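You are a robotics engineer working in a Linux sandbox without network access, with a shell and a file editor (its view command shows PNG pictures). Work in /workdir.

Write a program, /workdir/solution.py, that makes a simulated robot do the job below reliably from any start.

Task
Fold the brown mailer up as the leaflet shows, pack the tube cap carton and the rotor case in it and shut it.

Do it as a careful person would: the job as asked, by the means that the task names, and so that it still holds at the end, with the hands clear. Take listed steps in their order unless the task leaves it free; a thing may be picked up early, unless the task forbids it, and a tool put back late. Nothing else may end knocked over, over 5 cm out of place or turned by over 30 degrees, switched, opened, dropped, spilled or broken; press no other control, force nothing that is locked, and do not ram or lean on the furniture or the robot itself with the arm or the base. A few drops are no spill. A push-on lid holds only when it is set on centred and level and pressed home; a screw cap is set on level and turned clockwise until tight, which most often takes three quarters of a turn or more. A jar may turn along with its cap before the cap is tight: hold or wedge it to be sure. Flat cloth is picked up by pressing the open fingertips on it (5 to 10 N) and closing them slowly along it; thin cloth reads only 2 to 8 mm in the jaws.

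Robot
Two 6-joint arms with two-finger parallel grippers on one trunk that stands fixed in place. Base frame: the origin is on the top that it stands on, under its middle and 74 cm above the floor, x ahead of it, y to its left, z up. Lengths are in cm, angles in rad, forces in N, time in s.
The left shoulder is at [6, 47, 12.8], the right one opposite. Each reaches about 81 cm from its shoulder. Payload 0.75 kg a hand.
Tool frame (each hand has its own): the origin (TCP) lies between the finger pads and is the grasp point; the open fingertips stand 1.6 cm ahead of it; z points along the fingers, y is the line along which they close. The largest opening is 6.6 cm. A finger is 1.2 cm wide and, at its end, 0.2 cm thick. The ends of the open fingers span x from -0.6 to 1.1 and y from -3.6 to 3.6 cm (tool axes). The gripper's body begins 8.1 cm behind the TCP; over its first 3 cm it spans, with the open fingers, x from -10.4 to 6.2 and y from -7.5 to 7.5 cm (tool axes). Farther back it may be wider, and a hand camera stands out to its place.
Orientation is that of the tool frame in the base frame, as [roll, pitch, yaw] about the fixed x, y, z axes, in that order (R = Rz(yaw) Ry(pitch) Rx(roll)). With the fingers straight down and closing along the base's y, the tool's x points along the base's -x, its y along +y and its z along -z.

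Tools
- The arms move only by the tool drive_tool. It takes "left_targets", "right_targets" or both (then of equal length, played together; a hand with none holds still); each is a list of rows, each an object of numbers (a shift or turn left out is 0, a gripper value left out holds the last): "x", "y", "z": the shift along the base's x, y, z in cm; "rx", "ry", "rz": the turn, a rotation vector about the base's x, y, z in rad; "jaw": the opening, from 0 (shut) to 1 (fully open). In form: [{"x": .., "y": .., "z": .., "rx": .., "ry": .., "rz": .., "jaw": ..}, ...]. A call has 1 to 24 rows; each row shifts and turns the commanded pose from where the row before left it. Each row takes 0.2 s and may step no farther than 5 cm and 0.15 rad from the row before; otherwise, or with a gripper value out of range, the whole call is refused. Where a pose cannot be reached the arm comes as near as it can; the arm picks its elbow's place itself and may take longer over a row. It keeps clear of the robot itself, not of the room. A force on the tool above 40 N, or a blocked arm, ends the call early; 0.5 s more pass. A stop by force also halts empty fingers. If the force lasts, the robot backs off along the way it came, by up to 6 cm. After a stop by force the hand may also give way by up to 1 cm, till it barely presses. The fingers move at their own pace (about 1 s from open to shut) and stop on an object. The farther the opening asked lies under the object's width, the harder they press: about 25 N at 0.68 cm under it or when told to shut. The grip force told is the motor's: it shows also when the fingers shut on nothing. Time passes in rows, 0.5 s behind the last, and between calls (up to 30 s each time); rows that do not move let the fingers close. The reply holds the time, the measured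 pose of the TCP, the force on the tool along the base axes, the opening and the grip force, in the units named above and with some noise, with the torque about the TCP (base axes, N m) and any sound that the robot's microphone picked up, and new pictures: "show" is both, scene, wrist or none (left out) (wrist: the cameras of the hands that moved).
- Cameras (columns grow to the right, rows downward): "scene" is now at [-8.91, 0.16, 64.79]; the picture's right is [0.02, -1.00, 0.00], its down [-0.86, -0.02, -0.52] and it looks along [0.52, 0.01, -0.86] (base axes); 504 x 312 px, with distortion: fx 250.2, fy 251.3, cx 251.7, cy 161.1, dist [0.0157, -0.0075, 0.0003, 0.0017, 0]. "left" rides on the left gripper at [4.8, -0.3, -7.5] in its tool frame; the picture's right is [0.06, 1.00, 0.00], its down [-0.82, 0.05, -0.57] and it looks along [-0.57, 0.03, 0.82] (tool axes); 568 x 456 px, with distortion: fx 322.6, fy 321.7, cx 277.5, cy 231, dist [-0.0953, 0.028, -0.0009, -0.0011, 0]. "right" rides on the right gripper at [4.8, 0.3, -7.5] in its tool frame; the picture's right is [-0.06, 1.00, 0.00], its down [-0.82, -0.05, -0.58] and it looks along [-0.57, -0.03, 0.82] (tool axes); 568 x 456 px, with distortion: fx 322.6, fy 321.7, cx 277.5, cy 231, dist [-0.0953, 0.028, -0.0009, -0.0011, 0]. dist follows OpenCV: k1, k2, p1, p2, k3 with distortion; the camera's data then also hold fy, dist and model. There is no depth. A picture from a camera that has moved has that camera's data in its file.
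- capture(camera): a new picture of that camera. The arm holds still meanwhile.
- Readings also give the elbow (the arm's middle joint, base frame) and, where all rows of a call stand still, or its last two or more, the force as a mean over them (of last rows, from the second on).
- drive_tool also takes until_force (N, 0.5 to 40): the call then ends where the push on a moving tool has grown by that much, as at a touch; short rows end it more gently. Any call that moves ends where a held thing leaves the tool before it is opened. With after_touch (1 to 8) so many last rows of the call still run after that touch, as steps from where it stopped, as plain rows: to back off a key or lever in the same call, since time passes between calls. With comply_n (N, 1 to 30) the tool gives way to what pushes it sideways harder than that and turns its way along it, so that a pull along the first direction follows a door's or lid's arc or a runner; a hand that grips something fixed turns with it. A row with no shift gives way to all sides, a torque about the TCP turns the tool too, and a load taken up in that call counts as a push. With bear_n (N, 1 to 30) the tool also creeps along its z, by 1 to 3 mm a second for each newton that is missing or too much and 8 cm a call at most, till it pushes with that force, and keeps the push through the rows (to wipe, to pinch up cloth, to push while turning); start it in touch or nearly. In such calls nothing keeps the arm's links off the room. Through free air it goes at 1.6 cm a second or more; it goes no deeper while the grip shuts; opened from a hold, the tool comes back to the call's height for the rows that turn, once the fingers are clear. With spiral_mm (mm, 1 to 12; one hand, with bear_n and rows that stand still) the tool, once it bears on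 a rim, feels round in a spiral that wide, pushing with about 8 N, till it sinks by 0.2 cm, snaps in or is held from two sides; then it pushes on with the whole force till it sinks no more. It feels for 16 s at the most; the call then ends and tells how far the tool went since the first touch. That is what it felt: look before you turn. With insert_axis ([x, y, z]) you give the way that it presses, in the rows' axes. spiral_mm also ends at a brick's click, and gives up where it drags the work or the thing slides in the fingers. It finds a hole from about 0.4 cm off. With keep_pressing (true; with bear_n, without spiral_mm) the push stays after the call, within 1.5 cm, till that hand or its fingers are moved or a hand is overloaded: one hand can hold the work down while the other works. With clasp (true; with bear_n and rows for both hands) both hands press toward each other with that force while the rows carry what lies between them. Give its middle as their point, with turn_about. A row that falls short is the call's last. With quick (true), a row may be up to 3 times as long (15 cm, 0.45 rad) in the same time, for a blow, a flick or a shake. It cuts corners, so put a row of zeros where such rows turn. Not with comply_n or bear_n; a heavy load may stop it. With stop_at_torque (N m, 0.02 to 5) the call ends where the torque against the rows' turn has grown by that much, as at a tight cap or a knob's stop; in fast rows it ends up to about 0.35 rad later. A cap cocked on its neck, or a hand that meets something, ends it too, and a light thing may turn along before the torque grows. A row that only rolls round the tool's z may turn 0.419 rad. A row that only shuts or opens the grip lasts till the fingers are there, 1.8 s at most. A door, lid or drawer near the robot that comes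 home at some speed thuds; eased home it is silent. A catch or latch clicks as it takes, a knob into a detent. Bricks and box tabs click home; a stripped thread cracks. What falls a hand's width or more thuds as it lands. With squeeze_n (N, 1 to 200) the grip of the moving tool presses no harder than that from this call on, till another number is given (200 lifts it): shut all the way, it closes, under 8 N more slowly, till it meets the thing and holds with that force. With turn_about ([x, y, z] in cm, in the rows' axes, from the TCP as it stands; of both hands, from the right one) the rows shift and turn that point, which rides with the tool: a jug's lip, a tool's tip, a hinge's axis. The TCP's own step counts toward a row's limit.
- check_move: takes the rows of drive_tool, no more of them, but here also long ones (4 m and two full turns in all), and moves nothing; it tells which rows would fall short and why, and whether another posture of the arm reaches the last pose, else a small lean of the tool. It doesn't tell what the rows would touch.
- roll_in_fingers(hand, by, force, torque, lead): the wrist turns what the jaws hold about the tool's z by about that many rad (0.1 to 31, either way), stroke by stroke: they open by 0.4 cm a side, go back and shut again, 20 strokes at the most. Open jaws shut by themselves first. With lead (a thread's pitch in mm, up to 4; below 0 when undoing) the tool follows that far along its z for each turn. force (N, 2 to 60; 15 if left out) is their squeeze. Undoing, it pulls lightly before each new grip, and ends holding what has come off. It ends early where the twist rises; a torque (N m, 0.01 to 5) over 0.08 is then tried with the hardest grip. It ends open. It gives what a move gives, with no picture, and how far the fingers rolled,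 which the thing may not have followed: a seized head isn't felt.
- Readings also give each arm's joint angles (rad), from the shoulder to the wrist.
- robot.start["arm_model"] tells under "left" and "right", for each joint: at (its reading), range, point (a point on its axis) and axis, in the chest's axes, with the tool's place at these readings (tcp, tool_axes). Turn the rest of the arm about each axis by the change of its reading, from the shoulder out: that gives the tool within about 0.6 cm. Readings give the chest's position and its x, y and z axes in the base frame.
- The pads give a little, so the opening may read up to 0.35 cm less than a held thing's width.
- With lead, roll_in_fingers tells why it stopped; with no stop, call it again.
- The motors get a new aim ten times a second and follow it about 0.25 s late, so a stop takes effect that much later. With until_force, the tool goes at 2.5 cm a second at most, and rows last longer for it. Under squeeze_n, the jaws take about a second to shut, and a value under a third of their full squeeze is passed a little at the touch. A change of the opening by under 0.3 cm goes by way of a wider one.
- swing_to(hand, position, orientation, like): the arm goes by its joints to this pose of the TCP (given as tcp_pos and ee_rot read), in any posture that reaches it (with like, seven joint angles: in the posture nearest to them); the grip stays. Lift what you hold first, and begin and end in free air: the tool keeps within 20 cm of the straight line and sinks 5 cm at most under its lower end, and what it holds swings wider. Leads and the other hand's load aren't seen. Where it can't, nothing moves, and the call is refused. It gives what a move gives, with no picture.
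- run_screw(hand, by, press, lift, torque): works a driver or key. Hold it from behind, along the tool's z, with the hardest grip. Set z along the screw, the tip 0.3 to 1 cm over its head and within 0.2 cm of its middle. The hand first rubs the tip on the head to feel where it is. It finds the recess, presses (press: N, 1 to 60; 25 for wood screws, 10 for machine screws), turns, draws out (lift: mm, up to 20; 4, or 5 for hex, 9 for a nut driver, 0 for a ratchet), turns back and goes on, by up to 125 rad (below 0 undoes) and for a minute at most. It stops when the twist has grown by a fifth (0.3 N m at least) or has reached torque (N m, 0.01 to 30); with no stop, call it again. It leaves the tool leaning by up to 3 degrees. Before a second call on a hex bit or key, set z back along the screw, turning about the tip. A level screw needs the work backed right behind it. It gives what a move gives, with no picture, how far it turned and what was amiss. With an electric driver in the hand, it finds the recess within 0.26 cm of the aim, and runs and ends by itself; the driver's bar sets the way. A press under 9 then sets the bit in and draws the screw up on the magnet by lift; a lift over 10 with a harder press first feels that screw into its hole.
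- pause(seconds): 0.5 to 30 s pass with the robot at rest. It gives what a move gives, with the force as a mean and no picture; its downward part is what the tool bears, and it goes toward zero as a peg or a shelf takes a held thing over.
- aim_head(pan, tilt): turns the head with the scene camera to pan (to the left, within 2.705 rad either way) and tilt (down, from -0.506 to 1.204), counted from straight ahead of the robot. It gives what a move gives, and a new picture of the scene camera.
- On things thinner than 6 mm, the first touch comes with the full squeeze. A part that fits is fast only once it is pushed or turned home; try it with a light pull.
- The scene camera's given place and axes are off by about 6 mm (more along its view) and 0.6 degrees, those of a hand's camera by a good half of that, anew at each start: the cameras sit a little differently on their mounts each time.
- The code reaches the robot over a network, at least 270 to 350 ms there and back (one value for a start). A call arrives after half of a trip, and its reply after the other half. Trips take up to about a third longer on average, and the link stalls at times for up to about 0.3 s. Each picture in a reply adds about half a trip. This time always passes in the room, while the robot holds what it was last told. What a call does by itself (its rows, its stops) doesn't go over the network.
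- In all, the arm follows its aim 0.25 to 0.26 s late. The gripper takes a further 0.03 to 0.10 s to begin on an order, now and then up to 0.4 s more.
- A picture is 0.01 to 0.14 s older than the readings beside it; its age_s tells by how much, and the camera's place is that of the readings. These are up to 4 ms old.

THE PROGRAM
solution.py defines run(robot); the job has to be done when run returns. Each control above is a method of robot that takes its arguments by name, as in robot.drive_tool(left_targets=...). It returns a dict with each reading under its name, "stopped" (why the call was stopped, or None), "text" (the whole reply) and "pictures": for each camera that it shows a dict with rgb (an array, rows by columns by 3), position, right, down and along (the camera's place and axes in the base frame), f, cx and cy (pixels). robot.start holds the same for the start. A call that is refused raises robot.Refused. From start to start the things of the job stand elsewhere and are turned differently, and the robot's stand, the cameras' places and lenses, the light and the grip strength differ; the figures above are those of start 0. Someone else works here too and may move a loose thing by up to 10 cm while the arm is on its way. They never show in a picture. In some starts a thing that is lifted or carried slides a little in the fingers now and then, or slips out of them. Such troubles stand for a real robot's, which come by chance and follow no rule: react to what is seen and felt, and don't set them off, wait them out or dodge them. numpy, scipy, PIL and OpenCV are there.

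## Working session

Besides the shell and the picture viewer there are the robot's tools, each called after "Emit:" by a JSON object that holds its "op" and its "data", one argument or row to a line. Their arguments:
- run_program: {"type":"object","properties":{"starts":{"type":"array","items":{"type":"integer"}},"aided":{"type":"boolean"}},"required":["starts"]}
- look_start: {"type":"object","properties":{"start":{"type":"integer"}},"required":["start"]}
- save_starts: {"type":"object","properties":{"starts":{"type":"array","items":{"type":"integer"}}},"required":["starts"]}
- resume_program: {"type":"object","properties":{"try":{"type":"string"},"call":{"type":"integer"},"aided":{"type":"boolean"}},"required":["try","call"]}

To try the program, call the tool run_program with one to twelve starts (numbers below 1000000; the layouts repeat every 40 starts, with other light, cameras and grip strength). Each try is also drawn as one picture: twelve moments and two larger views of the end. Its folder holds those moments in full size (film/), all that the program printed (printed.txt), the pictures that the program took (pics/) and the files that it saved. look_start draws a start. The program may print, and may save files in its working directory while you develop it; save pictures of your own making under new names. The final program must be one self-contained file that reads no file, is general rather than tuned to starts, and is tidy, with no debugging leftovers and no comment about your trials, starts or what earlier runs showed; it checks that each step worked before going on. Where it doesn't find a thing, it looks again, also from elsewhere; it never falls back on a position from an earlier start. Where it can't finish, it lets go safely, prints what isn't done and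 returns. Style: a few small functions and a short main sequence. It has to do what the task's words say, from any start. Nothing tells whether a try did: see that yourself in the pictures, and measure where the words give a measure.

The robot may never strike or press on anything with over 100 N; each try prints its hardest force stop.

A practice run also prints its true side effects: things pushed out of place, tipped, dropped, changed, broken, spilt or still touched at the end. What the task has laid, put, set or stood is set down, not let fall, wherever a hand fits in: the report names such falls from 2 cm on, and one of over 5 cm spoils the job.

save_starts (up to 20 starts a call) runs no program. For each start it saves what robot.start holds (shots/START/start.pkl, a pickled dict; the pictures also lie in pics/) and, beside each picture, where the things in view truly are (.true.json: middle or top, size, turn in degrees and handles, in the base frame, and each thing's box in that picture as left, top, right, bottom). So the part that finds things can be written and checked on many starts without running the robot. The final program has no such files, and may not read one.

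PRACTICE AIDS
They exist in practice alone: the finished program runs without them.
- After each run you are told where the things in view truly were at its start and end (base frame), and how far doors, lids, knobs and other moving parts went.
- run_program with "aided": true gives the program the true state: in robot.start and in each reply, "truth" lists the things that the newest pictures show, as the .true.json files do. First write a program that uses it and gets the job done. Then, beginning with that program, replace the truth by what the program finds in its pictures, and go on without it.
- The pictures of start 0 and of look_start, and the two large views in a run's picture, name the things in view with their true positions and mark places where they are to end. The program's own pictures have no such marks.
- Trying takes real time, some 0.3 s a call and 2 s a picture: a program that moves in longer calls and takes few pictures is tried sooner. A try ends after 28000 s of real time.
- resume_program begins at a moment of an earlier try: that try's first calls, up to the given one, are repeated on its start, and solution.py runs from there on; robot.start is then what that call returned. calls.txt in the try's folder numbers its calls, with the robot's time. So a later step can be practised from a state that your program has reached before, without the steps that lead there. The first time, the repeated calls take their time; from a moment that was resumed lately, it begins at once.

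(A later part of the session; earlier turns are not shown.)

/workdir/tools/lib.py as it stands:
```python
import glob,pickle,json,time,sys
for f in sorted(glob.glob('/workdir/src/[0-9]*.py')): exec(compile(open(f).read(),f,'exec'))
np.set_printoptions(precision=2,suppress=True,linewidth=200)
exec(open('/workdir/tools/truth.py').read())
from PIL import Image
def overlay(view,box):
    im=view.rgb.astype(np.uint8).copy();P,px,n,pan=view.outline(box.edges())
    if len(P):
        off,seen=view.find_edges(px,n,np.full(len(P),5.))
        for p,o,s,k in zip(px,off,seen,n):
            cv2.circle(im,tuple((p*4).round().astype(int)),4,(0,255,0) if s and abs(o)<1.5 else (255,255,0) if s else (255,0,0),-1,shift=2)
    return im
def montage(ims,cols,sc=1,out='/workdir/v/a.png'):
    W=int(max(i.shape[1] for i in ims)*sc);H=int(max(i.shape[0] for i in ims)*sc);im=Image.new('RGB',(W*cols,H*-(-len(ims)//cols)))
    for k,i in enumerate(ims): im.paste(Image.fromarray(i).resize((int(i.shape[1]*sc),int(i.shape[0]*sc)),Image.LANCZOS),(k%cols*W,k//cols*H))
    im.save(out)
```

```bash
cd /workdir; for r in runs/078_start* runs/071_start*; do echo "-- $r"; awk '/^== 9/,/^== 10/' $r/log.txt | awk '/^!/{exit} {print}' | grep -E "latch|draw_walls|follow" | cut -c1-130 | sed 's/<roll_side//; s/left hand out of reach.*/REACH/' | head -8; done 2>/dev/null | head -170
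```

```text
-- runs/078_start60
199 653s draw_walls_up r[-0.1 -7.6 4.6] lag[0.1 -0.1 0.2] F18 w1.76 
202 662s latch l[0. 8. 1.5] lag[0.4 -0.6 0.8] F7 w1.74 
203 665s latch l[-0. 8. 1.5] lag[0.4 -0.2 0.7] F19 w0.92 
204 666s latch l[0. 8. 1.5] lag[0.4 -0.2 0.6] F22 w1.06 REACH
205 667s latch l[0. 8. 1.5] lag[0.4 -0.2 0.6] F22 w1.11 r[-0.1 -7.6 4.6] lag[0.1 0.2 0.3] F31 w1.89 left hand out of rea
206 668s latch l[0. 8. 1.5] lag[0.4 -0.1 0.6] F30 w1.25 r[-0.1 -7.6 4.6] lag[0.1 0.1 0.3] F37 w1.86 left hand out of rea
207 669s latch l[0. 8. 1.5] lag[0.4 -0.1 0.6] F5 w1.29 r[-0.1 -7.6 4.6] lag[0.1 0.1 0.3] F4 w2.00 REACH
-- runs/078_start61
183 616s draw_walls_up r[-0.1 -7.6 4.6] lag[0.1 0. 0.3] F16 w2.23 
186 625s latch l[-0. 8. 1.5] lag[0.2 -0.7 0.7] F13 w2.00 
187 627s latch l[0. 8. 1.5] lag[0.2 -0.5 0.6] F17 w2.14 
188 628s latch l[-0. 8. 1.5] lag[0.3 -0. 0.3] F19 w1.24 REACH
189 630s latch l[-0. 8. 1.5] lag[0.3 0. 0.3] F23 w1.29 r[-0.1 -7.6 4.6] lag[0.1 -0.1 0. ] F22 w1.79 left hand out of rea
190 631s latch l[-0. 8. 1.5] lag[0.3 0. 0.3] F26 w1.31 r[-0.1 -7.6 4.6] lag[0.1 -0.2 0. ] F36 w1.77 left hand out of rea
191 632s latch l[-0. 8. 1.5] lag[0.4 0. 0.3] F7 w1.36 r[-0.1 -7.6 4.6] lag[0.1 -0.4 0.1] F5 w1.77 REACH
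-- runs/078_start62
191 638s draw_walls_up r[-0.1 -7.6 4.6] lag[-0. -0. 0.3] F17 w1.80 
194 646s latch l[-0. 8. 1.5] lag[0.4 -0.6 0.8] F12 w2.09 
195 648s latch l[0. 8. 1.5] lag[0.3 -0.3 0.7] F20 w1.68 
196 651s latch l[0. 8. 1.5] lag[0.3 0. 0.4] F22 w1.42 heard: click
197 653s latch l[-0. 8. 8.5] lag[-0.1 0. -0. ] F3 w2.99 
198 656s release<latch l[-0.1 8.1 16.5] lag[-0.1 -0. -0.1] F3 w2.99 
   #52 follow 0.96 at 25.9,0.1,0 agree 0.96 clear 46 err -0.10,0.45,1.2 Lfe=89 Lbe=89 Lout=90 Ltop=91 Linn=88(+2)
-- runs/078_start64
-- runs/078_start65
196 622s draw_walls_up r[-0.1 -7.6 4.6] lag[-0.1 -0.1 0.1] F16 w1.79 
199 630s latch l[-0. 8. 1.5] lag[0.3 -0.5 0.9] F11 w2.03 
200 632s latch l[-0. 8. 1.5] lag[0.3 -0.1 0.5] F16 w0.94 heard: click
201 634s latch l[0. 8. 8.5] lag[0.1 -0.1 -0. ] F4 w3.00 
202 636s release<latch l[0.1 7.9 16.5] lag[0.1 -0.2 -0.2] F3 w3.00 
   #56 follow 0.95 at 26.8,0.1,-1 agree 0.95 clear 66 err 0.40,0.24,0.7 Lfe=89 Lbe=89 Lout=90 Ltop=81(+9) Linn=98(-8)
-- runs/078_start66
206 670s draw_walls_up r[-0.1 -7.6 4.6] lag[-0. 0. 0.2] F16 w1.67 
209 678s latch l[-0. 8. 1.5] lag[0.3 -0.6 0.8] F14 w2.14 
210 680s latch l[0. 8. 1.5] lag[0.2 -0.6 0.7] F19 w2.28 
211 683s latch l[0. 8. 1.5] lag[0.3 -0.5 0.6] F19 w2.65 
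212 687s latch l[-0. 8. 1.5] lag[-0.2 -0.1 -0.2] F23 w1.73 
213 689s latch l[-0. 8. 1.5] lag[0.4 0.3 -0.3] F11 w1.33 heard: click
214 692s latch l[-0. 8. 8.5] lag[-0. 0.1 -0.2] F4 w2.99 
215 694s release<latch l[-0. 8.2 16.3] lag[0.2 0. 0.1] F4 w2.99 
-- runs/078_start67
196 631s draw_walls_up r[-0.1 -7.6 4.6] lag[0.3 -0.2 0.2] F16 w1.89 
199 640s latch l[0. 8. 1.5] lag[0.3 -0.7 0.9] F10 w1.89 
200 642s latch l[0. 8. 1.5] lag[0.3 -0.4 0.6] F17 w0.92 
201 643s latch l[0. 8. 1.5] lag[0.3 -0.4 0.6] F16 w0.95 REACH
202 644s latch l[0. 8. 1.5] lag[0.3 -0.4 0.6] F18 w0.97 r[-0.1 -7.6 4.6] lag[0.3 0. 0.2] F31 w1.89 left hand out of reac
203 645s latch l[0. 8. 1.5] lag[0.5 -0.5 0.8] F7 w1.00 r[-0.1 -7.6 4.6] lag[0.3 0.1 0.2] F3 w2.05 REACH
-- runs/078_start68
208 655s draw_walls_up r[-0.1 -7.6 4.6] lag[0.1 -0.1 0.1] F15 w1.82 
211 664s latch l[0. 8. 1.5] lag[0.2 -0.4 0.8] F7 w0.84 
212 666s latch l[0. 8. 1.5] lag[0.2 -0.3 0.8] F22 w0.91 heard: click
213 668s latch l[-0. 8. 8.5] lag[0.1 -0.1 -0.1] F3 w2.97 
214 670s release<latch l[0.1 7.9 16.4] lag[0. -0. 0.] F4 w2.97 
   #58 follow 0.96 at 25.6,-0.0,0 agree 0.95 clear 56 err -0.62,0.28,-0.6 Lfe=89 Lbe=89 Lout=90 Ltop=82(+8) Linn=97(-7)
-- runs/078_start69
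193 630s draw_walls_up r[-0.1 -7.6 4.6] lag[-0. 0. 0.2] F16 w2.11 
196 639s latch l[0. 8. 1.5] lag[0.4 -0.5 0.8] F12 w2.07 
197 641s latch l[0. 8. 1.5] lag[0.3 -0.5 0.7] F16 w2.23 
198 643s latch l[0. 8. 1.5] lag[0.4 0. 0.2] F15 w1.42 heard: click
199 646s latch l[-0. 8. 8.5] lag[0. 0.1 0.1] F2 w3.01 
200 648s release<latch l[0. 8.2 16.6] lag[-0. 0. -0.] F4 w3.01 
   #52 follow 0.95 at 26.8,0.1,-1 agree 0.94 clear 71 err 0.18,-0.23,-0.4 Lfe=89 Lbe=89 Lout=90 Ltop=81(+9) Linn=98(-8)
-- runs/078_start70
248 771s draw_walls_up r[-0.1 -7.6 4.6] lag[-0. -0.3 0.1] F18 w1.74 
251 780s latch l[0. 8. 1.5] lag[0.5 -0.4 0.8] F11 w2.10 
252 781s latch l[0. 8. 1.5] lag[0.4 -0.4 0.7] F17 w2.25 
253 783s latch l[0. 8. 1.5] lag[0.5 0.1 0.4] F19 w1.17 REACH
254 784s latch l[0. 8. 1.5] lag[0.5 0.1 0.4] F6 w1.17 r[-0.1 -7.6 4.6] lag[0. -0.1 0.1] F5 w1.77 REACH
-- runs/078_start71
-- runs/078_start73
216 719s draw_walls_up r[-0.1 -7.6 4.6] lag[0. 0.1 0.3] F17 w2.18 
219 729s latch l[-0. 8. 1.5] lag[0.4 -0.5 0.8] F12 w1.97 
220 731s latch l[-0. 8. 1.5] lag[0.3 -0.6 0.7] F17 w2.16 
221 734s latch l[-0. 8. 1.5] lag[0.3 -0.1 0.5] F17 w1.27 
222 738s latch l[-0. 8. 1.5] lag[-0.4 -0. -0.9] F18 w0.91 heard: click
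223 742s latch l[-0. 8. 8.5] lag[0. -0.1 0.1] F3 w3.00 
224 744s release<latch l[0. 8.1 16.6] lag[0.1 0. -0. ] F3 w3.00 
   #58 follow 0.95 at 26.4,0.8,1 agree 0.96 clear 50 err -0.47,0.10,-0.5 Lfe=89 Lbe=89 Lout=90 Ltop=90 Linn=89
-- runs/071_start43
174 572s draw_walls_up r[-0.1 -8.6 4.6] lag[-0.2 -0.2 0. ] F22 w1.90 
177 581s latch l[-0. 8. 1.5] lag[0.4 -0.4 0.7] F7 w1.87 
178 583s latch l[-0. 8. 1.5] lag[0.4 -0. 0.6] F17 w0.94 
179 585s latch l[0. 8. 1.5] lag[0.5 0.2 0.4] F24 w1.54 heard: click
180 587s latch l[-0. 8. 8.5] lag[0.2 -0. -0.1] F4 w3.05 
181 590s release<latch l[0.2 8. 16.4] lag[0. 0.1 -0. ] F3 w3.05 
   #52 follow 0.95 at 25.9,-0.1,-1 agree 0.96 clear 52 err -0.71,-0.09,-0.5 Lfe=90 Lbe=90 Lout=90 Ltop=80(+10) Linn=99(-9) Rbe=76(
-- runs/071_start48
184 585s draw_walls_up r[-0.1 -8.6 4.6] lag[-0.1 -0.4 -0.1] F17 w1.86 
187 593s latch l[-0. 8. 1.5] lag[0.4 -0.5 0.7] F11 w2.09 
188 595s latch l[0. 8. 1.5] lag[0.3 -0.4 0.6] F16 w2.23 
189 597s latch l[0. 8. 1.5] lag[0.4 0.2 0.4] F22 w1.52 
190 602s latch l[-0. 8. 1.5] lag[-0.2 0.4 -1.1] F15 w0.90 heard: click
191 605s latch l[-0. 8. 8.5] lag[0. 0.1 -0.1] F3 w3.04 
192 607s release<latch l[0. 8.1 16.4] lag[-0. 0. -0.] F4 w3.04 
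   #55 follow 0.93 at 25.8,0.2,0 agree 0.95 clear 64 err 0.22,-0.25,-0.9 Lfe=89 Lbe=90 Lout=90 Ltop=91 Linn=89 Rfe=69(+12) Rbe=65(
-- runs/071_start50
182 612s draw_walls_up r[-0.1 -8.6 4.6] lag[0.2 -0.2 0. ] F20 w2.09 
185 623s latch l[-0. 8. 1.5] lag[0.3 -0.5 0.8] F8 w2.01 
186 625s latch l[0. 8. 1.5] lag[0.2 -0.5 0.7] F15 w2.19 
187 627s latch l[0. 8. 1.5] lag[0.2 0.4 0.5] F25 w1.58 
188 632s latch l[-0. 8. 1.5] lag[-0.3 0.2 -0.9] F17 w0.89 heard: click
189 635s latch l[-0. 8. 8.5] lag[-0.2 0.1 0. ] F4 w2.96 
190 637s release<latch l[-0.2 8.1 16.5] lag[-0. -0.1 0.2] F2 w2.96 
   #52 follow 0.95 at 25.6,0.6,1 agree 0.95 clear 54 err -0.06,0.31,-0.2 Lfe=89 Lbe=89 Lout=90 Ltop=88 Linn=91 Rfe=69(+12) Rbe=67(
-- runs/071_start51
212 647s draw_walls_up r[-0.1 -8.7 4.6] lag[-0. -0.5 -0.1] F17 w1.96 
215 655s latch l[-0. 8. 1.5] lag[0.4 -0.6 0.7] F12 w1.99 
216 658s latch l[-0. 8. 1.5] lag[0.4 -0.1 0.5] F16 w0.94 
217 660s latch l[-0. 8. 1.5] lag[0.4 0.1 0.4] F22 w1.54 
218 666s latch l[-0. 8. 1.5] lag[-0.3 0.3 -1.2] F16 w0.88 heard: click
219 669s latch l[-0. 8. 8.5] lag[0.2 -0. -0. ] F4 w3.04 
220 671s release<latch l[0.2 8. 16.5] lag[0.1 0. -0. ] F3 w3.04 
   #58 follow 0.94 at 25.7,0.5,0 agree 0.96 clear 49 err 0.91,0.21,0.2 Lfe=89 Lbe=90 Lout=90 Ltop=92(-2) Linn=88(+2) Rfe=65(+16) R
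-- runs/071_start52
215 674s draw_walls_up r[-0.1 -8.6 4.6] lag[-0.3 -0.2 0. ] F21 w1.94 
218 683s latch l[-0. 8. 1.5] lag[0.3 -0.5 0.8] F11 w1.94 
219 686s latch l[-0. 8. 1.5] lag[0.3 -0. 0.5] F17 w0.95 
220 688s latch l[-0. 8. 1.5] lag[0.4 0.2 0.4] F22 w1.53 
221 693s latch l[-0. 8. 1.5] lag[-0.3 0.1 -1. ] F17 w0.88 heard: click
222 696s latch l[0. 8. 8.5] lag[0.1 -0.1 0.1] F3 w2.99 
223 698s release<latch l[0.1 7.9 16.6] lag[0.1 -0.1 -0.1] F2 w2.99 
   #64 follow 0.94 at 25.6,0.2,-1 agree 0.95 clear 62 err 0.21,0.47,0.3 Lfe=90 Lbe=90 Lout=90 Ltop=83(+7) Linn=96(-6) Rfe=73(+7) R
-- runs/071_start53
188 612s draw_walls_up r[-0.1 -8.6 4.6] lag[-0. -0.4 0. ] F21 w1.82 
191 621s latch l[0. 8. 1.5] lag[0.2 -0.6 0.8] F11 w2.11 
192 623s latch l[0. 8. 1.5] lag[0.4 -0. 0.4] F17 w0.96 heard: click
193 626s latch l[-0. 8. 8.5] lag[-0.1 -0.1 -0. ] F4 w2.99 
194 628s release<latch l[-0.1 7.9 16.5] lag[-0. -0.1 -0.1] F3 w2.99 
   #55 follow 0.96 at 27.1,0.7,0 agree 0.96 clear 45 err -0.33,-0.06,0.2 Lfe=90 Lbe=90 Lout=90 Ltop=81(+9) Linn=98(-8) Rfe=70(+10)
-- runs/071_start54
173 567s draw_walls_up r[-0.1 -8.6 4.6] lag[-0.1 -0.3 -0. ] F19 w1.90 
176 576s latch l[0. 8. 1.5] lag[0.2 -0.6 0.6] F11 w2.02 
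177 578s latch l[0. 8. 1.5] lag[0.3 -0.1 0.4] F19 w0.94 
178 581s latch l[0. 8. 1.5] lag[0.4 0.1 0.3] F18 w1.52 
179 586s latch l[-0. 8. 1.5] lag[-0.3 0.1 -1.1] F16 w0.90 heard: click
180 589s latch l[-0. 8. 8.5] lag[0. -0.1 -0. ] F3 w3.01 
181 591s release<latch l[0. 7.9 16.5] lag[0.1 -0.1 -0.2] F3 w3.01 
   #49 follow 0.95 at 26.9,1.2,0 agree 0.95 clear 62 err 0.54,-0.28,-0.7 Lfe=89 Lbe=89 Lout=90 Ltop=87(+3) Linn=92(-2) Rfe=72(+8) 
-- runs/071_start56
203 670s draw_walls_up r[-0.1 -8.6 4.6] lag[0.1 -0.4 -0. ] F19 w1.83 
206 678s latch l[-0. 8. 1.5] lag[0.3 -0.4 0.7] F12 w1.74 
207 680s latch l[-0. 8. 1.5] lag[0.3 -0.1 0.5] F18 w0.93 
208 682s latch l[-0. 8. 1.5] lag[0.4 0.2 0.4] F22 w1.47 
209 687s latch l[-0. 8. 1.5] lag[-0. 0. -0.3] F22 w0.87 heard: click
210 690s latch l[0. 8. 8.5] lag[-0.1 -0.1 0. ] F4 w2.97 
211 692s release<latch l[-0.1 7.9 16.5] lag[-0.2 0. -0.1] F3 w2.97 
   #58 follow 0.95 at 26.9,0.8,2 agree 0.95 clear 60 err -0.05,-0.10,-0.3 Lfe=89 Lbe=90 Lout=90 Ltop=82(+8) Linn=97(-7) Rfe=71(+10
-- runs/071_start57
201 662s draw_walls_up r[-0.1 -8.6 4.6] lag[0.2 -0.3 0.1] F19 w1.95 
204 670s latch l[0. 8. 1.5] lag[0.2 -0.5 0.6] F11 w1.52 
205 672s latch l[0. 8. 1.5] lag[0.1 -0.1 0.5] F19 w0.95 
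206 674s latch l[-0. 8. 1.5] lag[0.3 0. 0.4] F18 w1.50 heard: click
207 677s latch l[0. 8. 8.5] lag[-0. 0.1 -0.1] F4 w3.01 
208 679s release<latch l[-0. 8.1 16.4] lag[0.1 -0.1 -0. ] F2 w3.01 
   #55 follow 0.93 at 25.6,-0.1,-0 agree 0.94 clear 68 err -0.41,0.33,-0.4 Lfe=89 Lbe=90 Lout=90 Ltop=80(+10) Linn=100(-10) Rfe=76
-- runs/071_start58
193 653s draw_walls_up r[-0.1 -8.6 4.6] lag[0.2 -0.5 -0.2] F19 w1.88 
196 662s latch l[-0. 8. 1.5] lag[0.3 -0.5 0.9] F13 w2.08 
197 664s latch l[-0. 8. 1.5] lag[0.3 -0.5 0.8] F15 w2.26 
198 666s latch l[-0. 8. 1.5] lag[0.4 0.2 0.6] F22 w1.48 
199 671s latch l[-0. 8. 1.5] lag[-0. 0.1 -0.3] F22 w0.90 heard: click
200 674s latch l[-0. 8. 8.5] lag[-0. 0. 0.2] F4 w3.01 
201 676s release<latch l[0. 8. 16.7] lag[0. 0. -0.1] F4 w3.01 
   #58 follow 0.95 at 25.5,0.2,0 agree 0.95 clear 61 err -0.06,0.22,0.0 Lfe=89 Lbe=89 Lout=90 Ltop=89 Linn=90 Rfe=67(+13) Rbe=70(+
-- runs/071_start59
175 584s draw_walls_up r[-0.1 -8.6 4.6] lag[0. -0.3 0. ] F23 w1.87 
178 593s latch l[-0. 8. 1.5] lag[0.3 -0.5 0.6] F12 w1.80 
179 595s latch l[-0. 8. 1.5] lag[0.3 -0. 0.4] F20 w0.94 
180 598s latch l[-0. 8. 1.5] lag[0.3 0.2 0.3] F22 w1.51 
```

```bash
cd /workdir; cat tools/prof.py; for s in 62 65 66 68 73; do echo "-- $s"; awk '/^== 17/,/^== 18/' runs/078_start$s/log.txt | awk '/^!/{print; exit} {print}' | cut -c1-200 | grep -v "^ *spy" | head -14; done
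```

```text
"""prof.py RUN a-b [hand]: side profile (u,z) of true lid/flap and measured fingertips"""
exec(open('/workdir/tools/lib.py').read())
d=glob.glob(f'/workdir/runs/{sys.argv[1]}')[0];a,b=map(int,sys.argv[2].split('-'));hand=(sys.argv+['right'])[3]
T={}
for n in range(a,b+1):
    s=pickle.load(open(f'{d}/snap{n:03d}.pkl','rb'));r=s['reply'];T.update(truth_of(r['truth']))
    m=Mailer();m.state={**s['box'],**{k:v for k,v in T.items() if k in s['box']}}
    q=read_joints(r,hand)+s['errors'][CAMERA_SLOTS[hand]][:6];p,R=forward(hand,q);w=r[hand+'_grip_width']
    out=f"{n} back {m['back']:.0f}/{s['box']['back']:.0f} lid {m['lid']:.0f} flap {m['flap']:.0f} w {w:.2f} F {np.round(np.array(r[hand+'_contact_force'])@m.axes,0)}"
    for k in (1,-1):
        t=m.from_base(p+R@[0,k*w/2,1.6])
        for pan,u0 in (('flap',-20.98),('lid',-20.98)):
            Rr,sh=m.place(pan);l=(t-sh)@Rr
            if (pan=='flap')==(k==1): out+=f" | {pan} r={abs(l[0]-u0):.1f} gap={-l[2]:.2f}"
    print(out)
-- 62
== 17 shut_lid right from call 311 t=991 clock 07:34:29
312 994s approach<hold l[1.4 12.5 16.2] lag[0.1 0.1 0.1] F2 w0.00 
313 997s approach<hold l[0. 8.1 13.2] lag[-0. 0.1 -0. ] F2 w0.00 
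   #79 glance 0.83 at 26.1,-0.4,1 agree 0.83 clear 51 err -0.05,0.27,1.5 lid=-30(-3)
314 1000s hold<shut_lid l[0. 8.2 6.2] lag[-0.1 0.3 -0.2] F12 w0.00 
315 1001s hold<shut_lid l[0. 8.2 6.2] lag[0. 0.4 -0.2] F23 w0.00 
316 1004s approach<shut_lid r[-0.5 -14.2 20.4] lag[0.1 -0. 0.1] F5 w2.52 
317 1006s approach<shut_lid r[-5. -7.8 21.6] lag[0.1 -0.1 0. ] F5 w2.52 
318 1009s approach<shut_lid r[-11.5 -2.1 22.8] lag[0.1 0. 0.1] F6 w2.52 
319 1010s approach<shut_lid r[-11.5 -2.1 22.8] lag[0.1 0.1 0.1] F7 w2.52 
   #80 glance 0.81 at 25.8,-0.2,1 agree 0.83 clear 67 err -0.25,0.46,1.4
320 1013s shut_lid r[-6.9 -1.2 17.6] lag[-0.3 0.2 0.2] F5 w2.52 
321 1016s shut_lid r[-0.5 -1.2 15.3] lag[0.2 0.1 0.5] F6 w2.49 
322 1018s shut_lid r[1.6 -1.3 11.9] lag[-0. -0.1 -0. ] F4 w2.99 
-- 65
== 17 shut_lid right from call 329 t=984 clock 07:34:38
330 987s approach<pinch r[5. -6.8 9.7] lag[0.1 -0.1 -0. ] F5 w3.00 
   #85 glance 0.92 at 27.2,-0.7,-3 agree 0.92 clear 34 err 0.53,0.23,0.6 Ltop=83(+7) Rtop=79(+11) Rinn=100(-10)
331 989s pinch<pinch_front r[5. -2.8 4. ] lag[-0.1 -0.1 -0. ] F5 w3.00 
332 991s grip<pinch r[5. -2.8 4. ] lag[0.1 0.1 0.2] F4 w0.23 
333 993s slide<drag r[5. -2.8 4. ] lag[0.3 -0.1 0.2] F5 w0.23 
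334 994s slide<drag r[5. -2.8 4. ] lag[-0. 0. 0.2] F5 w0.23 
335 997s release<square_up r[4.8 -5.7 13.2] lag[-0. -0.1 -0. ] F4 w3.04 
336 999s look_from<survey l[3.2 21.1 19. ] lag[-0. 0.1 -0. ] F0 w6.59 r[3.2 -20.9 19. ] lag[-0.2 -0.1 -0.1] F4 w6.59 
   #88 follow 0.89 at 25.7,-0.2,-0 agree 0.88 clear 104 err 0.32,0.16,1.0 Ltop=83(+7) Linn=96(-6) Rtop=79(+11) Rinn=100(-10)
337 1002s approach<hold l[1.2 12. 15.9] lag[-0.1 0. -0. ] F3 w0.00 
338 1004s approach<hold l[-0. 8.2 13.2] lag[-0.1 -0.1 0. ] F2 w0.00 
   #89 glance 0.79 at 25.7,-0.2,0 agree 0.79 clear 65 err 0.31,0.18,1.2 Ltop=83(+7) Linn=96(-6) Rtop=79(+11)
339 1007s hold<shut_lid l[0. 8.2 6.2] lag[-0.2 -0.1 0.1] F14 w0.00 
-- 66
== 17 shut_lid right from call 329 t=1030 clock 07:37:04
330 1034s approach<hold l[1.2 11.9 15.9] lag[0.1 0.1 0.1] F4 w0.00 
331 1036s approach<hold l[0. 8.1 13.2] lag[-0. 0.1 -0.1] F1 w0.00 
   #84 glance 0.81 at 25.6,-0.0,-0 agree 0.81 clear 60 err 0.18,-0.23,-0.0 lid=-30(+5) Ltop=94(-4) Linn=85(+5)
332 1039s hold<shut_lid l[-0. 8.2 6.2] lag[0. 0.1 0.1] F15 w0.00 
333 1040s hold<shut_lid l[-0. 8.2 6.2] lag[0. 0.1 0.1] F27 w0.00 
334 1043s approach<shut_lid r[0.8 -14.6 20.6] lag[-0.1 -0. -0. ] F6 w2.45 
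335 1046s approach<shut_lid r[-3.4 -8.3 22. ] lag[0. 0. -0.] F6 w2.45 
336 1048s approach<shut_lid r[-9.6 -2.7 23.2] lag[-0. 0. 0.] F8 w2.45 
337 1050s approach<shut_lid r[-10.5 -2.1 23.3] lag[0.1 0. 0. ] F7 w2.45 
   #85 glance 0.85 at 25.7,0.1,-0 agree 0.85 clear 62 err 0.27,-0.04,-0.4 lid=-30(+4) Ltop=94(-4) Linn=85(+5)
338 1052s shut_lid r[-6.5 -1.2 17.6] lag[-0.2 -0. 0.1] F7 w2.45 
339 1055s shut_lid r[-0.5 -1.2 15.3] lag[0.2 -0. 0.4] F7 w2.41 
340 1058s shut_lid r[1.6 -1.3 11.9] lag[1.4 -0.3 0.6] F9 w2.89 
-- 68
== 17 shut_lid right from call 322 t=980 clock 07:35:03
323 983s approach<hold l[1.5 12.7 16.2] lag[0. 0.1 -0.1] F2 w0.00 
324 986s approach<hold l[0. 8.2 13.2] lag[0.1 0. -0. ] F3 w0.00 
   #84 glance 0.82 at 25.8,-0.9,1 agree 0.82 clear 54 err -0.50,0.08,-0.1 Ltop=83(+7) Linn=96(-6) Rtop=82(+8)
325 988s hold<shut_lid l[-0. 8.1 6.2] lag[-0.1 0.1 -0.2] F13 w0.00 
326 990s hold<shut_lid l[-0. 8.1 6.2] lag[-0.1 0.1 -0.2] F22 w0.00 
327 992s approach<shut_lid r[-0.3 -13.7 20.3] lag[0.1 -0.1 0. ] F5 w2.45 
328 994s approach<shut_lid r[-5.1 -7.6 21.5] lag[0. -0.1 0. ] F6 w2.45 
329 997s approach<shut_lid r[-11.8 -2.1 22.8] lag[0.1 -0.1 0.1] F7 w2.45 
330 998s approach<shut_lid r[-11.8 -2.1 22.8] lag[0.1 -0.1 0.1] F7 w2.45 
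   #85 glance 0.81 at 25.7,-0.7,1 agree 0.82 clear 76 err -0.59,0.26,-0.2 Ltop=83(+7) Linn=96(-6) Rtop=82(+8) Rinn=98(-8)
331 1001s shut_lid r[-7.1 -1.2 17.6] lag[-0.3 -0. 0.1] F7 w2.45 
332 1003s shut_lid r[-0.5 -1.2 15.3] lag[-0.1 0.1 0.4] F6 w2.45 
333 1006s shut_lid r[1.6 -1.3 11.9] lag[0.2 0.1 0.3] F4 w2.97 
-- 73
== 17 shut_lid right from call 335 t=1073 clock 07:37:50
336 1077s approach<hold l[0.7 12. 15.9] lag[0. 0.1 -0.1] F2 w0.00 
337 1079s approach<hold l[-0. 8.1 13.2] lag[0. 0. -0.1] F3 w0.00 
   #85 glance 0.80 at 26.7,-0.2,0 agree 0.80 clear 64 err -0.56,-0.07,0.0 lid=-30(+2)
338 1082s hold<shut_lid l[-0. 8.2 6.2] lag[-0. 0.1 -0.2] F13 w0.00 
339 1083s hold<shut_lid l[-0. 8.2 6.2] lag[0.1 0.2 -0.2] F22 w0.00 
340 1086s approach<shut_lid r[-0.1 -14.6 20.6] lag[0. -0.1 -0. ] F5 w2.50 
341 1088s approach<shut_lid r[-4. -8.4 21.9] lag[-0. 0. -0.] F5 w2.50 
342 1091s approach<shut_lid r[-9.8 -2.7 23.1] lag[0. -0. -0.] F7 w2.50 
343 1092s approach<shut_lid r[-10.7 -2.1 23.2] lag[0. 0. -0.] F8 w2.50 
   #86 glance 0.81 at 26.6,0.0,-0 agree 0.83 clear 70 err -0.71,0.22,-0.1
344 1095s shut_lid r[-6.6 -1.2 17.6] lag[-0.2 0.1 0. ] F7 w2.50 
345 1098s shut_lid r[-0.5 -1.2 15.3] lag[0. 0. 0.4] F6 w2.47 
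346 1101s shut_lid r[1.6 -1.3 11.9] lag[0.3 -0.1 -0. ] F3 w3.22 
```

```bash
cd /workdir; for s in 62 65 66 68 73; do echo "-- $s"; awk '/^== 17/,/^== 18/' runs/078_start$s/log.txt | awk '/^!/{print; exit} {print}' | awk '/[0-9]s shut_lid/{p=1} p' | cut -c1-200 | head -16; done; ls runs/078_start62 | head -20; cat tools/dev.py 2>/dev/null | head -80; ls tools
```

```text
-- 62
320 1013s shut_lid r[-6.9 -1.2 17.6] lag[-0.3 0.2 0.2] F5 w2.52 
     spy lid=-12 flap=69
321 1016s shut_lid r[-0.5 -1.2 15.3] lag[0.2 0.1 0.5] F6 w2.49 
     spy back=88 lid=21 flap=76
322 1018s shut_lid r[1.6 -1.3 11.9] lag[-0. -0.1 -0. ] F4 w2.99 
     spy lid=56 flap=67
323 1022s shut_lid r[1.3 -1.4 10.2] lag[-0. -0.1 -0.3] F7 w3.36 
     spy lid=64 flap=64
324 1025s shut_lid r[1.9 -1.5 8.5] lag[-0.2 -0. -0.5] F8 w3.48 
     spy lid=72
325 1028s shut_lid r[2.2 -1.6 7.3] lag[-0.1 -0. -0.4] F7 w4.09 
     spy lid=74
326 1031s shut_lid r[4.2 -0.4 5.7] lag[0.1 -0.3 -0.4] F9 w6.12 
     spy lid=73 flap=72
327 1033s shut_lid r[4.2 -0.4 5.7] lag[0.1 -0.6 -0.9] F1 w5.60 
     spy lid=68 flap=76
-- 65
345 1020s shut_lid r[-7. -1.2 17.6] lag[-0.3 0. -0. ] F7 w2.54 
     spy lid=-10 flap=67
346 1022s shut_lid r[-0.5 -1.2 15.3] lag[0. -0.1 0.3] F7 w2.54 
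     spy back=87 lid=24
347 1025s shut_lid r[1.6 -1.3 11.9] lag[1.3 -0.3 0.8] F9 w2.89 
     spy back=85 lid=53 flap=62
348 1027s shut_lid r[1.3 -1.4 10.2] lag[0.4 -0.3 -0.2] F4 w3.39 
     spy lid=61 flap=100
349 1030s shut_lid r[1.9 -1.5 8.5] lag[0.4 -0.3 -0.4] F3 w3.86 
     spy lid=73
350 1034s shut_lid r[2.2 -1.6 7.3] lag[0.1 -0.2 -0.4] F3 w4.56 
     spy front=89 lid=80 flap=97
351 1036s shut_lid r[4.2 -0.4 5.7] lag[-0.2 -0.2 -0.2] F9 w5.66 
     spy lid=97 flap=82
352 1038s shut_lid r[4.2 -0.4 5.7] lag[-0.2 -0.3 -0.3] F7 w5.62 
     spy
-- 66
338 1052s shut_lid r[-6.5 -1.2 17.6] lag[-0.2 -0. 0.1] F7 w2.45 
     spy front=90 back=89 lid=-13 flap=68
339 1055s shut_lid r[-0.5 -1.2 15.3] lag[0.2 -0. 0.4] F7 w2.41 
     spy lid=20 flap=73
340 1058s shut_lid r[1.6 -1.3 11.9] lag[1.4 -0.3 0.6] F9 w2.89 
     spy back=85 lid=54
341 1060s shut_lid r[1.3 -1.4 10.2] lag[-0.1 -0.1 -0.4] F6 w3.37 
     spy lid=68 flap=64
342 1063s shut_lid r[1.9 -1.5 8.5] lag[-0.1 -0.2 -0.4] F8 w3.50 
     spy lid=72
343 1066s shut_lid r[2.2 -1.6 7.3] lag[-0. -0.2 -0.5] F8 w4.01 
     spy lid=76
344 1069s shut_lid r[4.2 -0.4 5.7] lag[0.1 -0.3 -0.3] F5 w5.58 
     spy lid=74 flap=70
345 1071s shut_lid r[4.2 -0.4 5.7] lag[0.1 -0.6 -0.7] F5 w5.58 
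     spy lid=72 flap=75
-- 68
331 1001s shut_lid r[-7.1 -1.2 17.6] lag[-0.3 -0. 0.1] F7 w2.45 
     spy lid=-10 flap=65
332 1003s shut_lid r[-0.5 -1.2 15.3] lag[-0.1 0.1 0.4] F6 w2.45 
     spy back=88 lid=20 flap=74
333 1006s shut_lid r[1.6 -1.3 11.9] lag[0.2 0.1 0.3] F4 w2.97 
     spy back=82 lid=58 flap=68
334 1010s shut_lid r[1.3 -1.4 10.2] lag[-0.1 -0.1 -0.3] F7 w3.36 
     spy lid=68 flap=66
335 1013s shut_lid r[1.9 -1.5 8.5] lag[-0.2 -0.1 -0.4] F7 w3.46 
     spy lid=75
336 1016s shut_lid r[2.2 -1.6 7.3] lag[-0.1 -0.1 -0.3] F4 w4.06 
     spy
337 1019s shut_lid r[4.2 -0.4 5.7] lag[0.1 -0.4 -0.4] F3 w5.56 
     spy lid=73 flap=74
338 1020s shut_lid r[4.2 -0.4 5.7] lag[0.1 -0.6 -0.9] F7 w5.56 
     spy lid=69 flap=77
-- 73
344 1095s shut_lid r[-6.6 -1.2 17.6] lag[-0.2 0.1 0. ] F7 w2.50 
     spy back=88 lid=-12 flap=66
345 1098s shut_lid r[-0.5 -1.2 15.3] lag[0. 0. 0.4] F6 w2.47 
     spy lid=20 flap=72
346 1101s shut_lid r[1.6 -1.3 11.9] lag[0.3 -0.1 -0. ] F3 w3.22 
     spy back=84 lid=59 flap=64
347 1103s shut_lid r[1.3 -1.4 10.2] lag[-0.1 -0.2 -0.3] F7 w3.34 
     spy lid=66
348 1106s shut_lid r[1.9 -1.5 8.5] lag[-0.1 -0.1 -0.5] F4 w3.46 
     spy lid=72 flap=62
349 1110s shut_lid r[2.2 -1.6 7.3] lag[-0.1 -0.1 -0.5] F9 w4.06 
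     spy lid=77
350 1112s shut_lid r[4.2 -0.4 5.7] lag[0.1 -0.3 -0.4] F9 w5.59 
     spy flap=69
351 1114s shut_lid r[4.2 -0.4 5.7] lag[0.2 -0.6 -0.7] F4 w5.59 
     spy lid=75 flap=71
calls.txt
film
film.png
log.txt
pics
printed.txt
snap001.pkl
snap002.pkl
snap003.pkl
snap004.pkl
snap005.pkl
snap006.pkl
snap007.pkl
snap008.pkl
snap009.pkl
snap010.pkl
snap011.pkl
snap012.pkl
snap013.pkl
snap014.pkl


# ================= development harness (not part of the final program)
import pickle, sys, base64, time
np.set_printoptions(precision=2, suppress=True, linewidth=200)
_LOG = open('log.txt', 'w'); _D = {'n': 0, 'calls': 0, 'last': {}, 'step': 0}
def _log(*a): print(*a, file=_LOG, flush=True)
_print = print
def print(*a, **k):
    if 'file' in k: return _print(*a, **k)
    _log('!', *[str(x)[:200] for x in a]); _D['troubles'] = _D.get('troubles', 0) + 1
    if _D['troubles'] >= TROUBLES and 'job' in _D and not str(a[0]).startswith('The mailer is'):
        _D['job'].call('drive_tool', left_targets=[{}], right_targets=[{}], show='both'); _compare(_D['job'], 'abort'); raise SystemExit
def _caller():
    f = sys._getframe(2); out = []
    while f:
        n = f.f_code.co_name
        if n not in ('call', 'play', 'move', 'attempt', 'run', '<module>', '_play', '_call', '<genexpr>', '<dictcomp>', '_attempt', '_run') and f.f_globals is globals(): out.append(n)
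        f = f.f_back
    return '<'.join(out[:2])
def _snap(job, tag):
    _D['n'] += 1; r = job.reply
    pickle.dump(dict(reply={k: v for k, v in r.items()}, box=dict(job.box.state), errors=job.sight.errors, table=job.sight.table, tag=tag), open(f"snap{_D['n']:03d}.pkl", 'wb'))
def _compare(job, tag, views=None):
    T = truth_of(job.reply.get('truth', [])); b = job.box
    s = f"   #{_D['n']} {tag} at {b['x']:.1f},{b['y']:.1f},{b['heading']:.0f}"
    if views: s += f" agree {job.sight.agreement(views):.2f} clear {sum(v.cover(b.edges()) for v in views)[1]:.0f}"
    if 'x' in T: s += f" err {b['x']-T['x']:.2f},{b['y']-T['y']:.2f},{wrap(b['heading']-T['heading']):.1f}" + (f" tilt {T['tilt']}" if T['tilt'] else '')
    for f in FOLDS:
        t = T.get(f, b[f] if not T else None)
        if t is not None and (abs(t - _D['last'].get(f, 0)) > 3 or abs(t - b[f]) > 4):
            s += f" {short(f)}={t:.0f}" + (f"({b[f]-t:+.0f})" if abs(b[f]-t) > 1.5 else ''); _D['last'][f] = t
    _log(s)
_call0 = Job.call
def _call(job, control, **kw):
    if _D.get('spy') and control == 'drive_tool' and kw.get('show') == 'none' and not re.search('approach|look_from|release|hold|scoop|pinch', _caller()): kw['show'] = 'both' if FINE else 'wrist'; spy = True
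    else: spy = False
    _call0(job, control, **kw); _D['calls'] += 1; r = job.reply; _D['job'] = job
    extra = ' | '.join(l for l in r['text'].split('\n') if not re.match(r'(t:|left_|right_|chest|head pan|left joints|right joints|stops so far)', l))
    s = f"{_D['calls']} {r['t']:.0f}s {_caller()}"
    for h in SIDE:
        if h + '_targets' in kw: s += f" {h[0]}{job.pose(h)[0].round(1)} lag{job.lag(h).round(1)} F{norm(r[h+'_contact_force']):.0f} w{job.width(h):.2f}" + (f" rot{np.degrees(rotvec(job.pose(h, True)[1] @ job.pose(h)[1].T)).round(1)}" if 'crease' in s else '')
    _log(re.sub(r'\[ +', '[', re.sub(r' +', ' ', s)), extra[:170])
    if r.get('pictures'): _snap(job, _caller())
    if spy:
        T = truth_of(r.get('truth', [])); _log('     spy', *[f'{short(f)}={T[f]:.0f}' for f in FOLDS if f in T and abs(T[f] - _D['last'].get(f, 0)) > 1.5], *([f"tilt {T['tilt']}"] if T.get('tilt') else []), *([f"err {job.box['x']-T['x']:.1f},{job.box['y']-T['y']:.1f},{wrap(job.box['heading']-T['heading']):.0f}"] if FINE and 'x' in T else []))
        _D['last'].update({f: T[f] for f in FOLDS if f in T and abs(T[f] - _D['last'].get(f, 0)) > 1.5})
Job.call = _call
for _name in ('follow', 'glance'):
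    def _wrap(f, name=_name):
        def g(sight, views, folds):
            a = sight.agreement(views)
            try: f(sight, views, folds)
            finally: _compare(_D['job'], f'{name} {a:.2f}', views)
        return g
    setattr(Sight, _name, _wrap(getattr(Sight, _name)))
_spot0 = spot_item
def spot_item(view, name, near=None):
    sc, p = _spot0(view, name, near); T = truth_of(_D['job'].reply.get('truth', []))
    _log(f"   item {name} {view.camera} {sc:.2f} {p.round(1)}", f"err {p[0]-T[name][0]:.2f},{p[1]-T[name][1]:.2f},{(p[3]-T[name][3]+90)%180-90:.0f} z{T[name][2]} tilt {T[name][4]}" if name in T else '')
    return sc, p
def _state(job): return dict(box=job.box.state, errors=job.sight.errors, table=job.sight.table, packed=job.packed, arms={h: vars(a) for h, a in job.arms.items()}, D={k: v for k, v in _D.items() if k != 'job'})
_attempt0 = attempt
def attempt(job, step, subject, least):
    k = next(i for i, s in enumerate(STEPS) if s[:2] == (step, subject))
    if k < FIRST: return
    if k == 0: _log('   offsets', *(np.degrees(a.offsets) for a in job.arms.values()))
    pickle.dump((k, _D['calls'], _state(job)), open('state.pkl', 'ab'))
    if k >= LAST: raise SystemExit
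    _log(f"== {k} {step.__name__} {subject} from call {_D['calls']} t={job.reply['t']:.0f} clock {time.strftime('%H:%M:%S')}")
    _D['spy'] = k in SPY; globals()['ROWS_PER_CALL'] = (FINE or 8) if k in SPY else 24
    _attempt0(job, step, subject, least)
_calibrate0 = calibrate
def calibrate(job):
    _D['job'] = job
    if not STATE: return _calibrate0(job)
    S = pickle.loads(base64.b64decode(STATE)); job.box.state.update(S['box']); job.packed = S['packed']; _D.update(S['D'], troubles=0)
    job.sight.errors, job.sight.table, job.sight.covariance = S['errors'], S['table'], np.zeros((len(S['errors']) + len(S['box']),) * 2)
    for h, a in job.arms.items(): vars(a).update(S['arms'][h])
_run0 = run
base0.py
base1.py
base2.py
base3.py
base4.py
build.py
cal1.py
calib.py
cls.py
colour.py
creases.py
dev.py
dry.py
ears.py
ed.py
flat.py
front.py
geo.py
handview.py
ident.py
ident2.py
ident3.py
kin.py
l.sh
last.sh
lib.py
mont.py
outline.py
plan.py
prof.py
refollow.py
s.sh
show.py
st.py
t.sh
tab.py
tr.py
truth.py
vis0.py
x_crease.py
x_probe.py
```

```bash
cd /workdir; for s in 62 65 66 68 73; do echo "-- $s"; n=$(awk '/^== 17/,/^== 18/' runs/078_start$s/log.txt | awk '/approach<shut_lid/{p=1} p&&/glance/{print $1; exit}' | tr -d '#'); python3 tools/prof.py 078_start$s $n-$((n+7)); done; grep -l "shut_lid" runs/069*/log.txt
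```

```text
-- 62
80 back 86/87 lid -30 flap 60 w 2.52 F [-1. -6. -3.] | flap r=8.3 gap=2.93 | lid r=7.9 gap=-3.64
81 back 86/89 lid -12 flap 69 w 2.52 F [-2. -5. -1.] | flap r=3.0 gap=0.44 | lid r=2.1 gap=-0.32
82 back 88/89 lid 21 flap 76 w 2.49 F [-0. -4.  5.] | flap r=2.8 gap=0.41 | lid r=0.4 gap=-0.41
83 back 88/89 lid 56 flap 67 w 2.99 F [-2. -4.  1.] | flap r=2.8 gap=1.26 | lid r=0.3 gap=-0.26
84 back 88/89 lid 64 flap 64 w 3.36 F [-3. -6.  1.] | flap r=3.7 gap=0.92 | lid r=0.4 gap=-0.71
85 back 88/89 lid 72 flap 64 w 3.48 F [-5. -6.  1.] | flap r=4.2 gap=0.77 | lid r=0.6 gap=-1.05
86 back 88/89 lid 74 flap 64 w 4.09 F [-4. -6.  1.] | flap r=5.3 gap=0.99 | lid r=0.9 gap=-1.58
87 back 88/89 lid 73 flap 72 w 6.12 F [4. 8. 0.] | flap r=8.7 gap=4.18 | lid r=1.7 gap=-4.53
-- 65
90 back 85/87 lid -30 flap 61 w 2.54 F [-1. -7. -4.] | flap r=8.3 gap=2.92 | lid r=7.9 gap=-3.76
91 back 85/89 lid -10 flap 67 w 2.54 F [-3. -6. -1.] | flap r=3.1 gap=0.01 | lid r=1.8 gap=-0.54
92 back 87/89 lid 24 flap 68 w 2.54 F [-2. -7.  2.] | flap r=3.1 gap=0.05 | lid r=0.4 gap=-0.63
93 back 85/89 lid 53 flap 62 w 2.89 F [5. 1. 8.] | flap r=3.0 gap=0.80 | lid r=0.3 gap=-0.34
94 back 85/89 lid 61 flap 100 w 3.39 F [-1. -3.  2.] | flap r=2.6 gap=0.42 | lid r=1.9 gap=-0.21
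95 back 85/89 lid 73 flap 99 w 3.86 F [ 0. -2.  2.] | flap r=2.7 gap=0.48 | lid r=2.1 gap=-0.10
96 back 85/89 lid 80 flap 97 w 4.56 F [ 1. -2.  2.] | flap r=3.0 gap=0.50 | lid r=2.7 gap=-0.07
97 back 85/89 lid 97 flap 82 w 5.66 F [3. 8. 1.] | flap r=0.8 gap=3.04 | lid r=2.2 gap=-0.02
-- 66
85 back 89/87 lid -30 flap 60 w 2.45 F [-1. -6. -4.] | flap r=8.7 gap=2.79 | lid r=7.9 gap=-4.06
86 back 89/89 lid -13 flap 68 w 2.45 F [-2. -6. -1.] | flap r=3.3 gap=0.09 | lid r=1.9 gap=-0.80
87 back 89/89 lid 20 flap 73 w 2.41 F [-2. -6.  4.] | flap r=3.2 gap=0.25 | lid r=0.5 gap=-0.87
88 back 85/89 lid 54 flap 72 w 2.89 F [5. 2. 7.] | flap r=3.2 gap=1.54 | lid r=0.6 gap=-0.68
89 back 85/89 lid 68 flap 64 w 3.37 F [-2. -6.  1.] | flap r=4.0 gap=1.15 | lid r=0.8 gap=-0.84
90 back 85/89 lid 72 flap 64 w 3.50 F [-4. -7.  1.] | flap r=5.1 gap=0.84 | lid r=1.2 gap=-1.69
91 back 85/89 lid 76 flap 63 w 4.01 F [-3. -7.  0.] | flap r=6.1 gap=1.05 | lid r=1.5 gap=-2.19
92 back 85/89 lid 74 flap 70 w 5.58 F [3. 4. 0.] | flap r=9.3 gap=3.96 | lid r=2.3 gap=-5.10
-- 68
85 back 85/87 lid -30 flap 60 w 2.45 F [-0. -6. -3.] | flap r=8.0 gap=3.46 | lid r=8.2 gap=-3.23
86 back 85/89 lid -10 flap 65 w 2.45 F [-2. -6. -3.] | flap r=2.5 gap=0.59 | lid r=2.2 gap=0.27
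87 back 88/89 lid 20 flap 74 w 2.45 F [-2. -4.  3.] | flap r=2.2 gap=0.18 | lid r=0.1 gap=0.04
88 back 82/89 lid 58 flap 68 w 2.97 F [ 0. -2.  4.] | flap r=2.5 gap=0.98 | lid r=0.1 gap=-0.08
89 back 82/89 lid 68 flap 66 w 3.36 F [-3. -6. -0.] | flap r=3.7 gap=0.67 | lid r=0.1 gap=-0.78
90 back 82/89 lid 75 flap 66 w 3.46 F [-3. -7.  0.] | flap r=4.4 gap=0.44 | lid r=0.3 gap=-1.33
91 back 82/89 lid 76 flap 66 w 4.06 F [-2. -3.  2.] | flap r=5.7 gap=0.49 | lid r=0.6 gap=-2.06
92 back 82/89 lid 73 flap 74 w 5.56 F [ 2.  2. -2.] | flap r=9.6 gap=3.19 | lid r=1.3 gap=-5.77
-- 73
86 back 88/88 lid -30 flap 60 w 2.50 F [-1. -6. -4.] | flap r=8.2 gap=3.39 | lid r=8.3 gap=-3.20
87 back 88/89 lid -12 flap 66 w 2.50 F [-3. -6. -2.] | flap r=2.5 gap=0.54 | lid r=2.1 gap=0.21
88 back 88/89 lid 20 flap 72 w 2.47 F [-1. -5.  4.] | flap r=2.3 gap=0.09 | lid r=0.1 gap=0.01
89 back 84/89 lid 59 flap 64 w 3.22 F [ 0. -1.  3.] | flap r=2.8 gap=0.93 | lid r=0.0 gap=-0.13
90 back 84/89 lid 66 flap 63 w 3.34 F [-3. -6.  1.] | flap r=4.0 gap=0.37 | lid r=0.3 gap=-1.07
91 back 84/89 lid 72 flap 62 w 3.46 F [-1. -4.  2.] | flap r=4.7 gap=0.06 | lid r=0.5 gap=-1.68
92 back 84/89 lid 77 flap 62 w 4.06 F [-5. -7.  0.] | flap r=5.6 gap=0.21 | lid r=0.6 gap=-2.05
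93 back 84/89 lid 76 flap 69 w 5.59 F [3. 8. 1.] | flap r=8.7 gap=3.07 | lid r=1.5 gap=-4.73
runs/069_start1/log.txt
runs/069_start15/log.txt
runs/069_start5/log.txt
runs/069_start7/log.txt
runs/069_start9/log.txt
```

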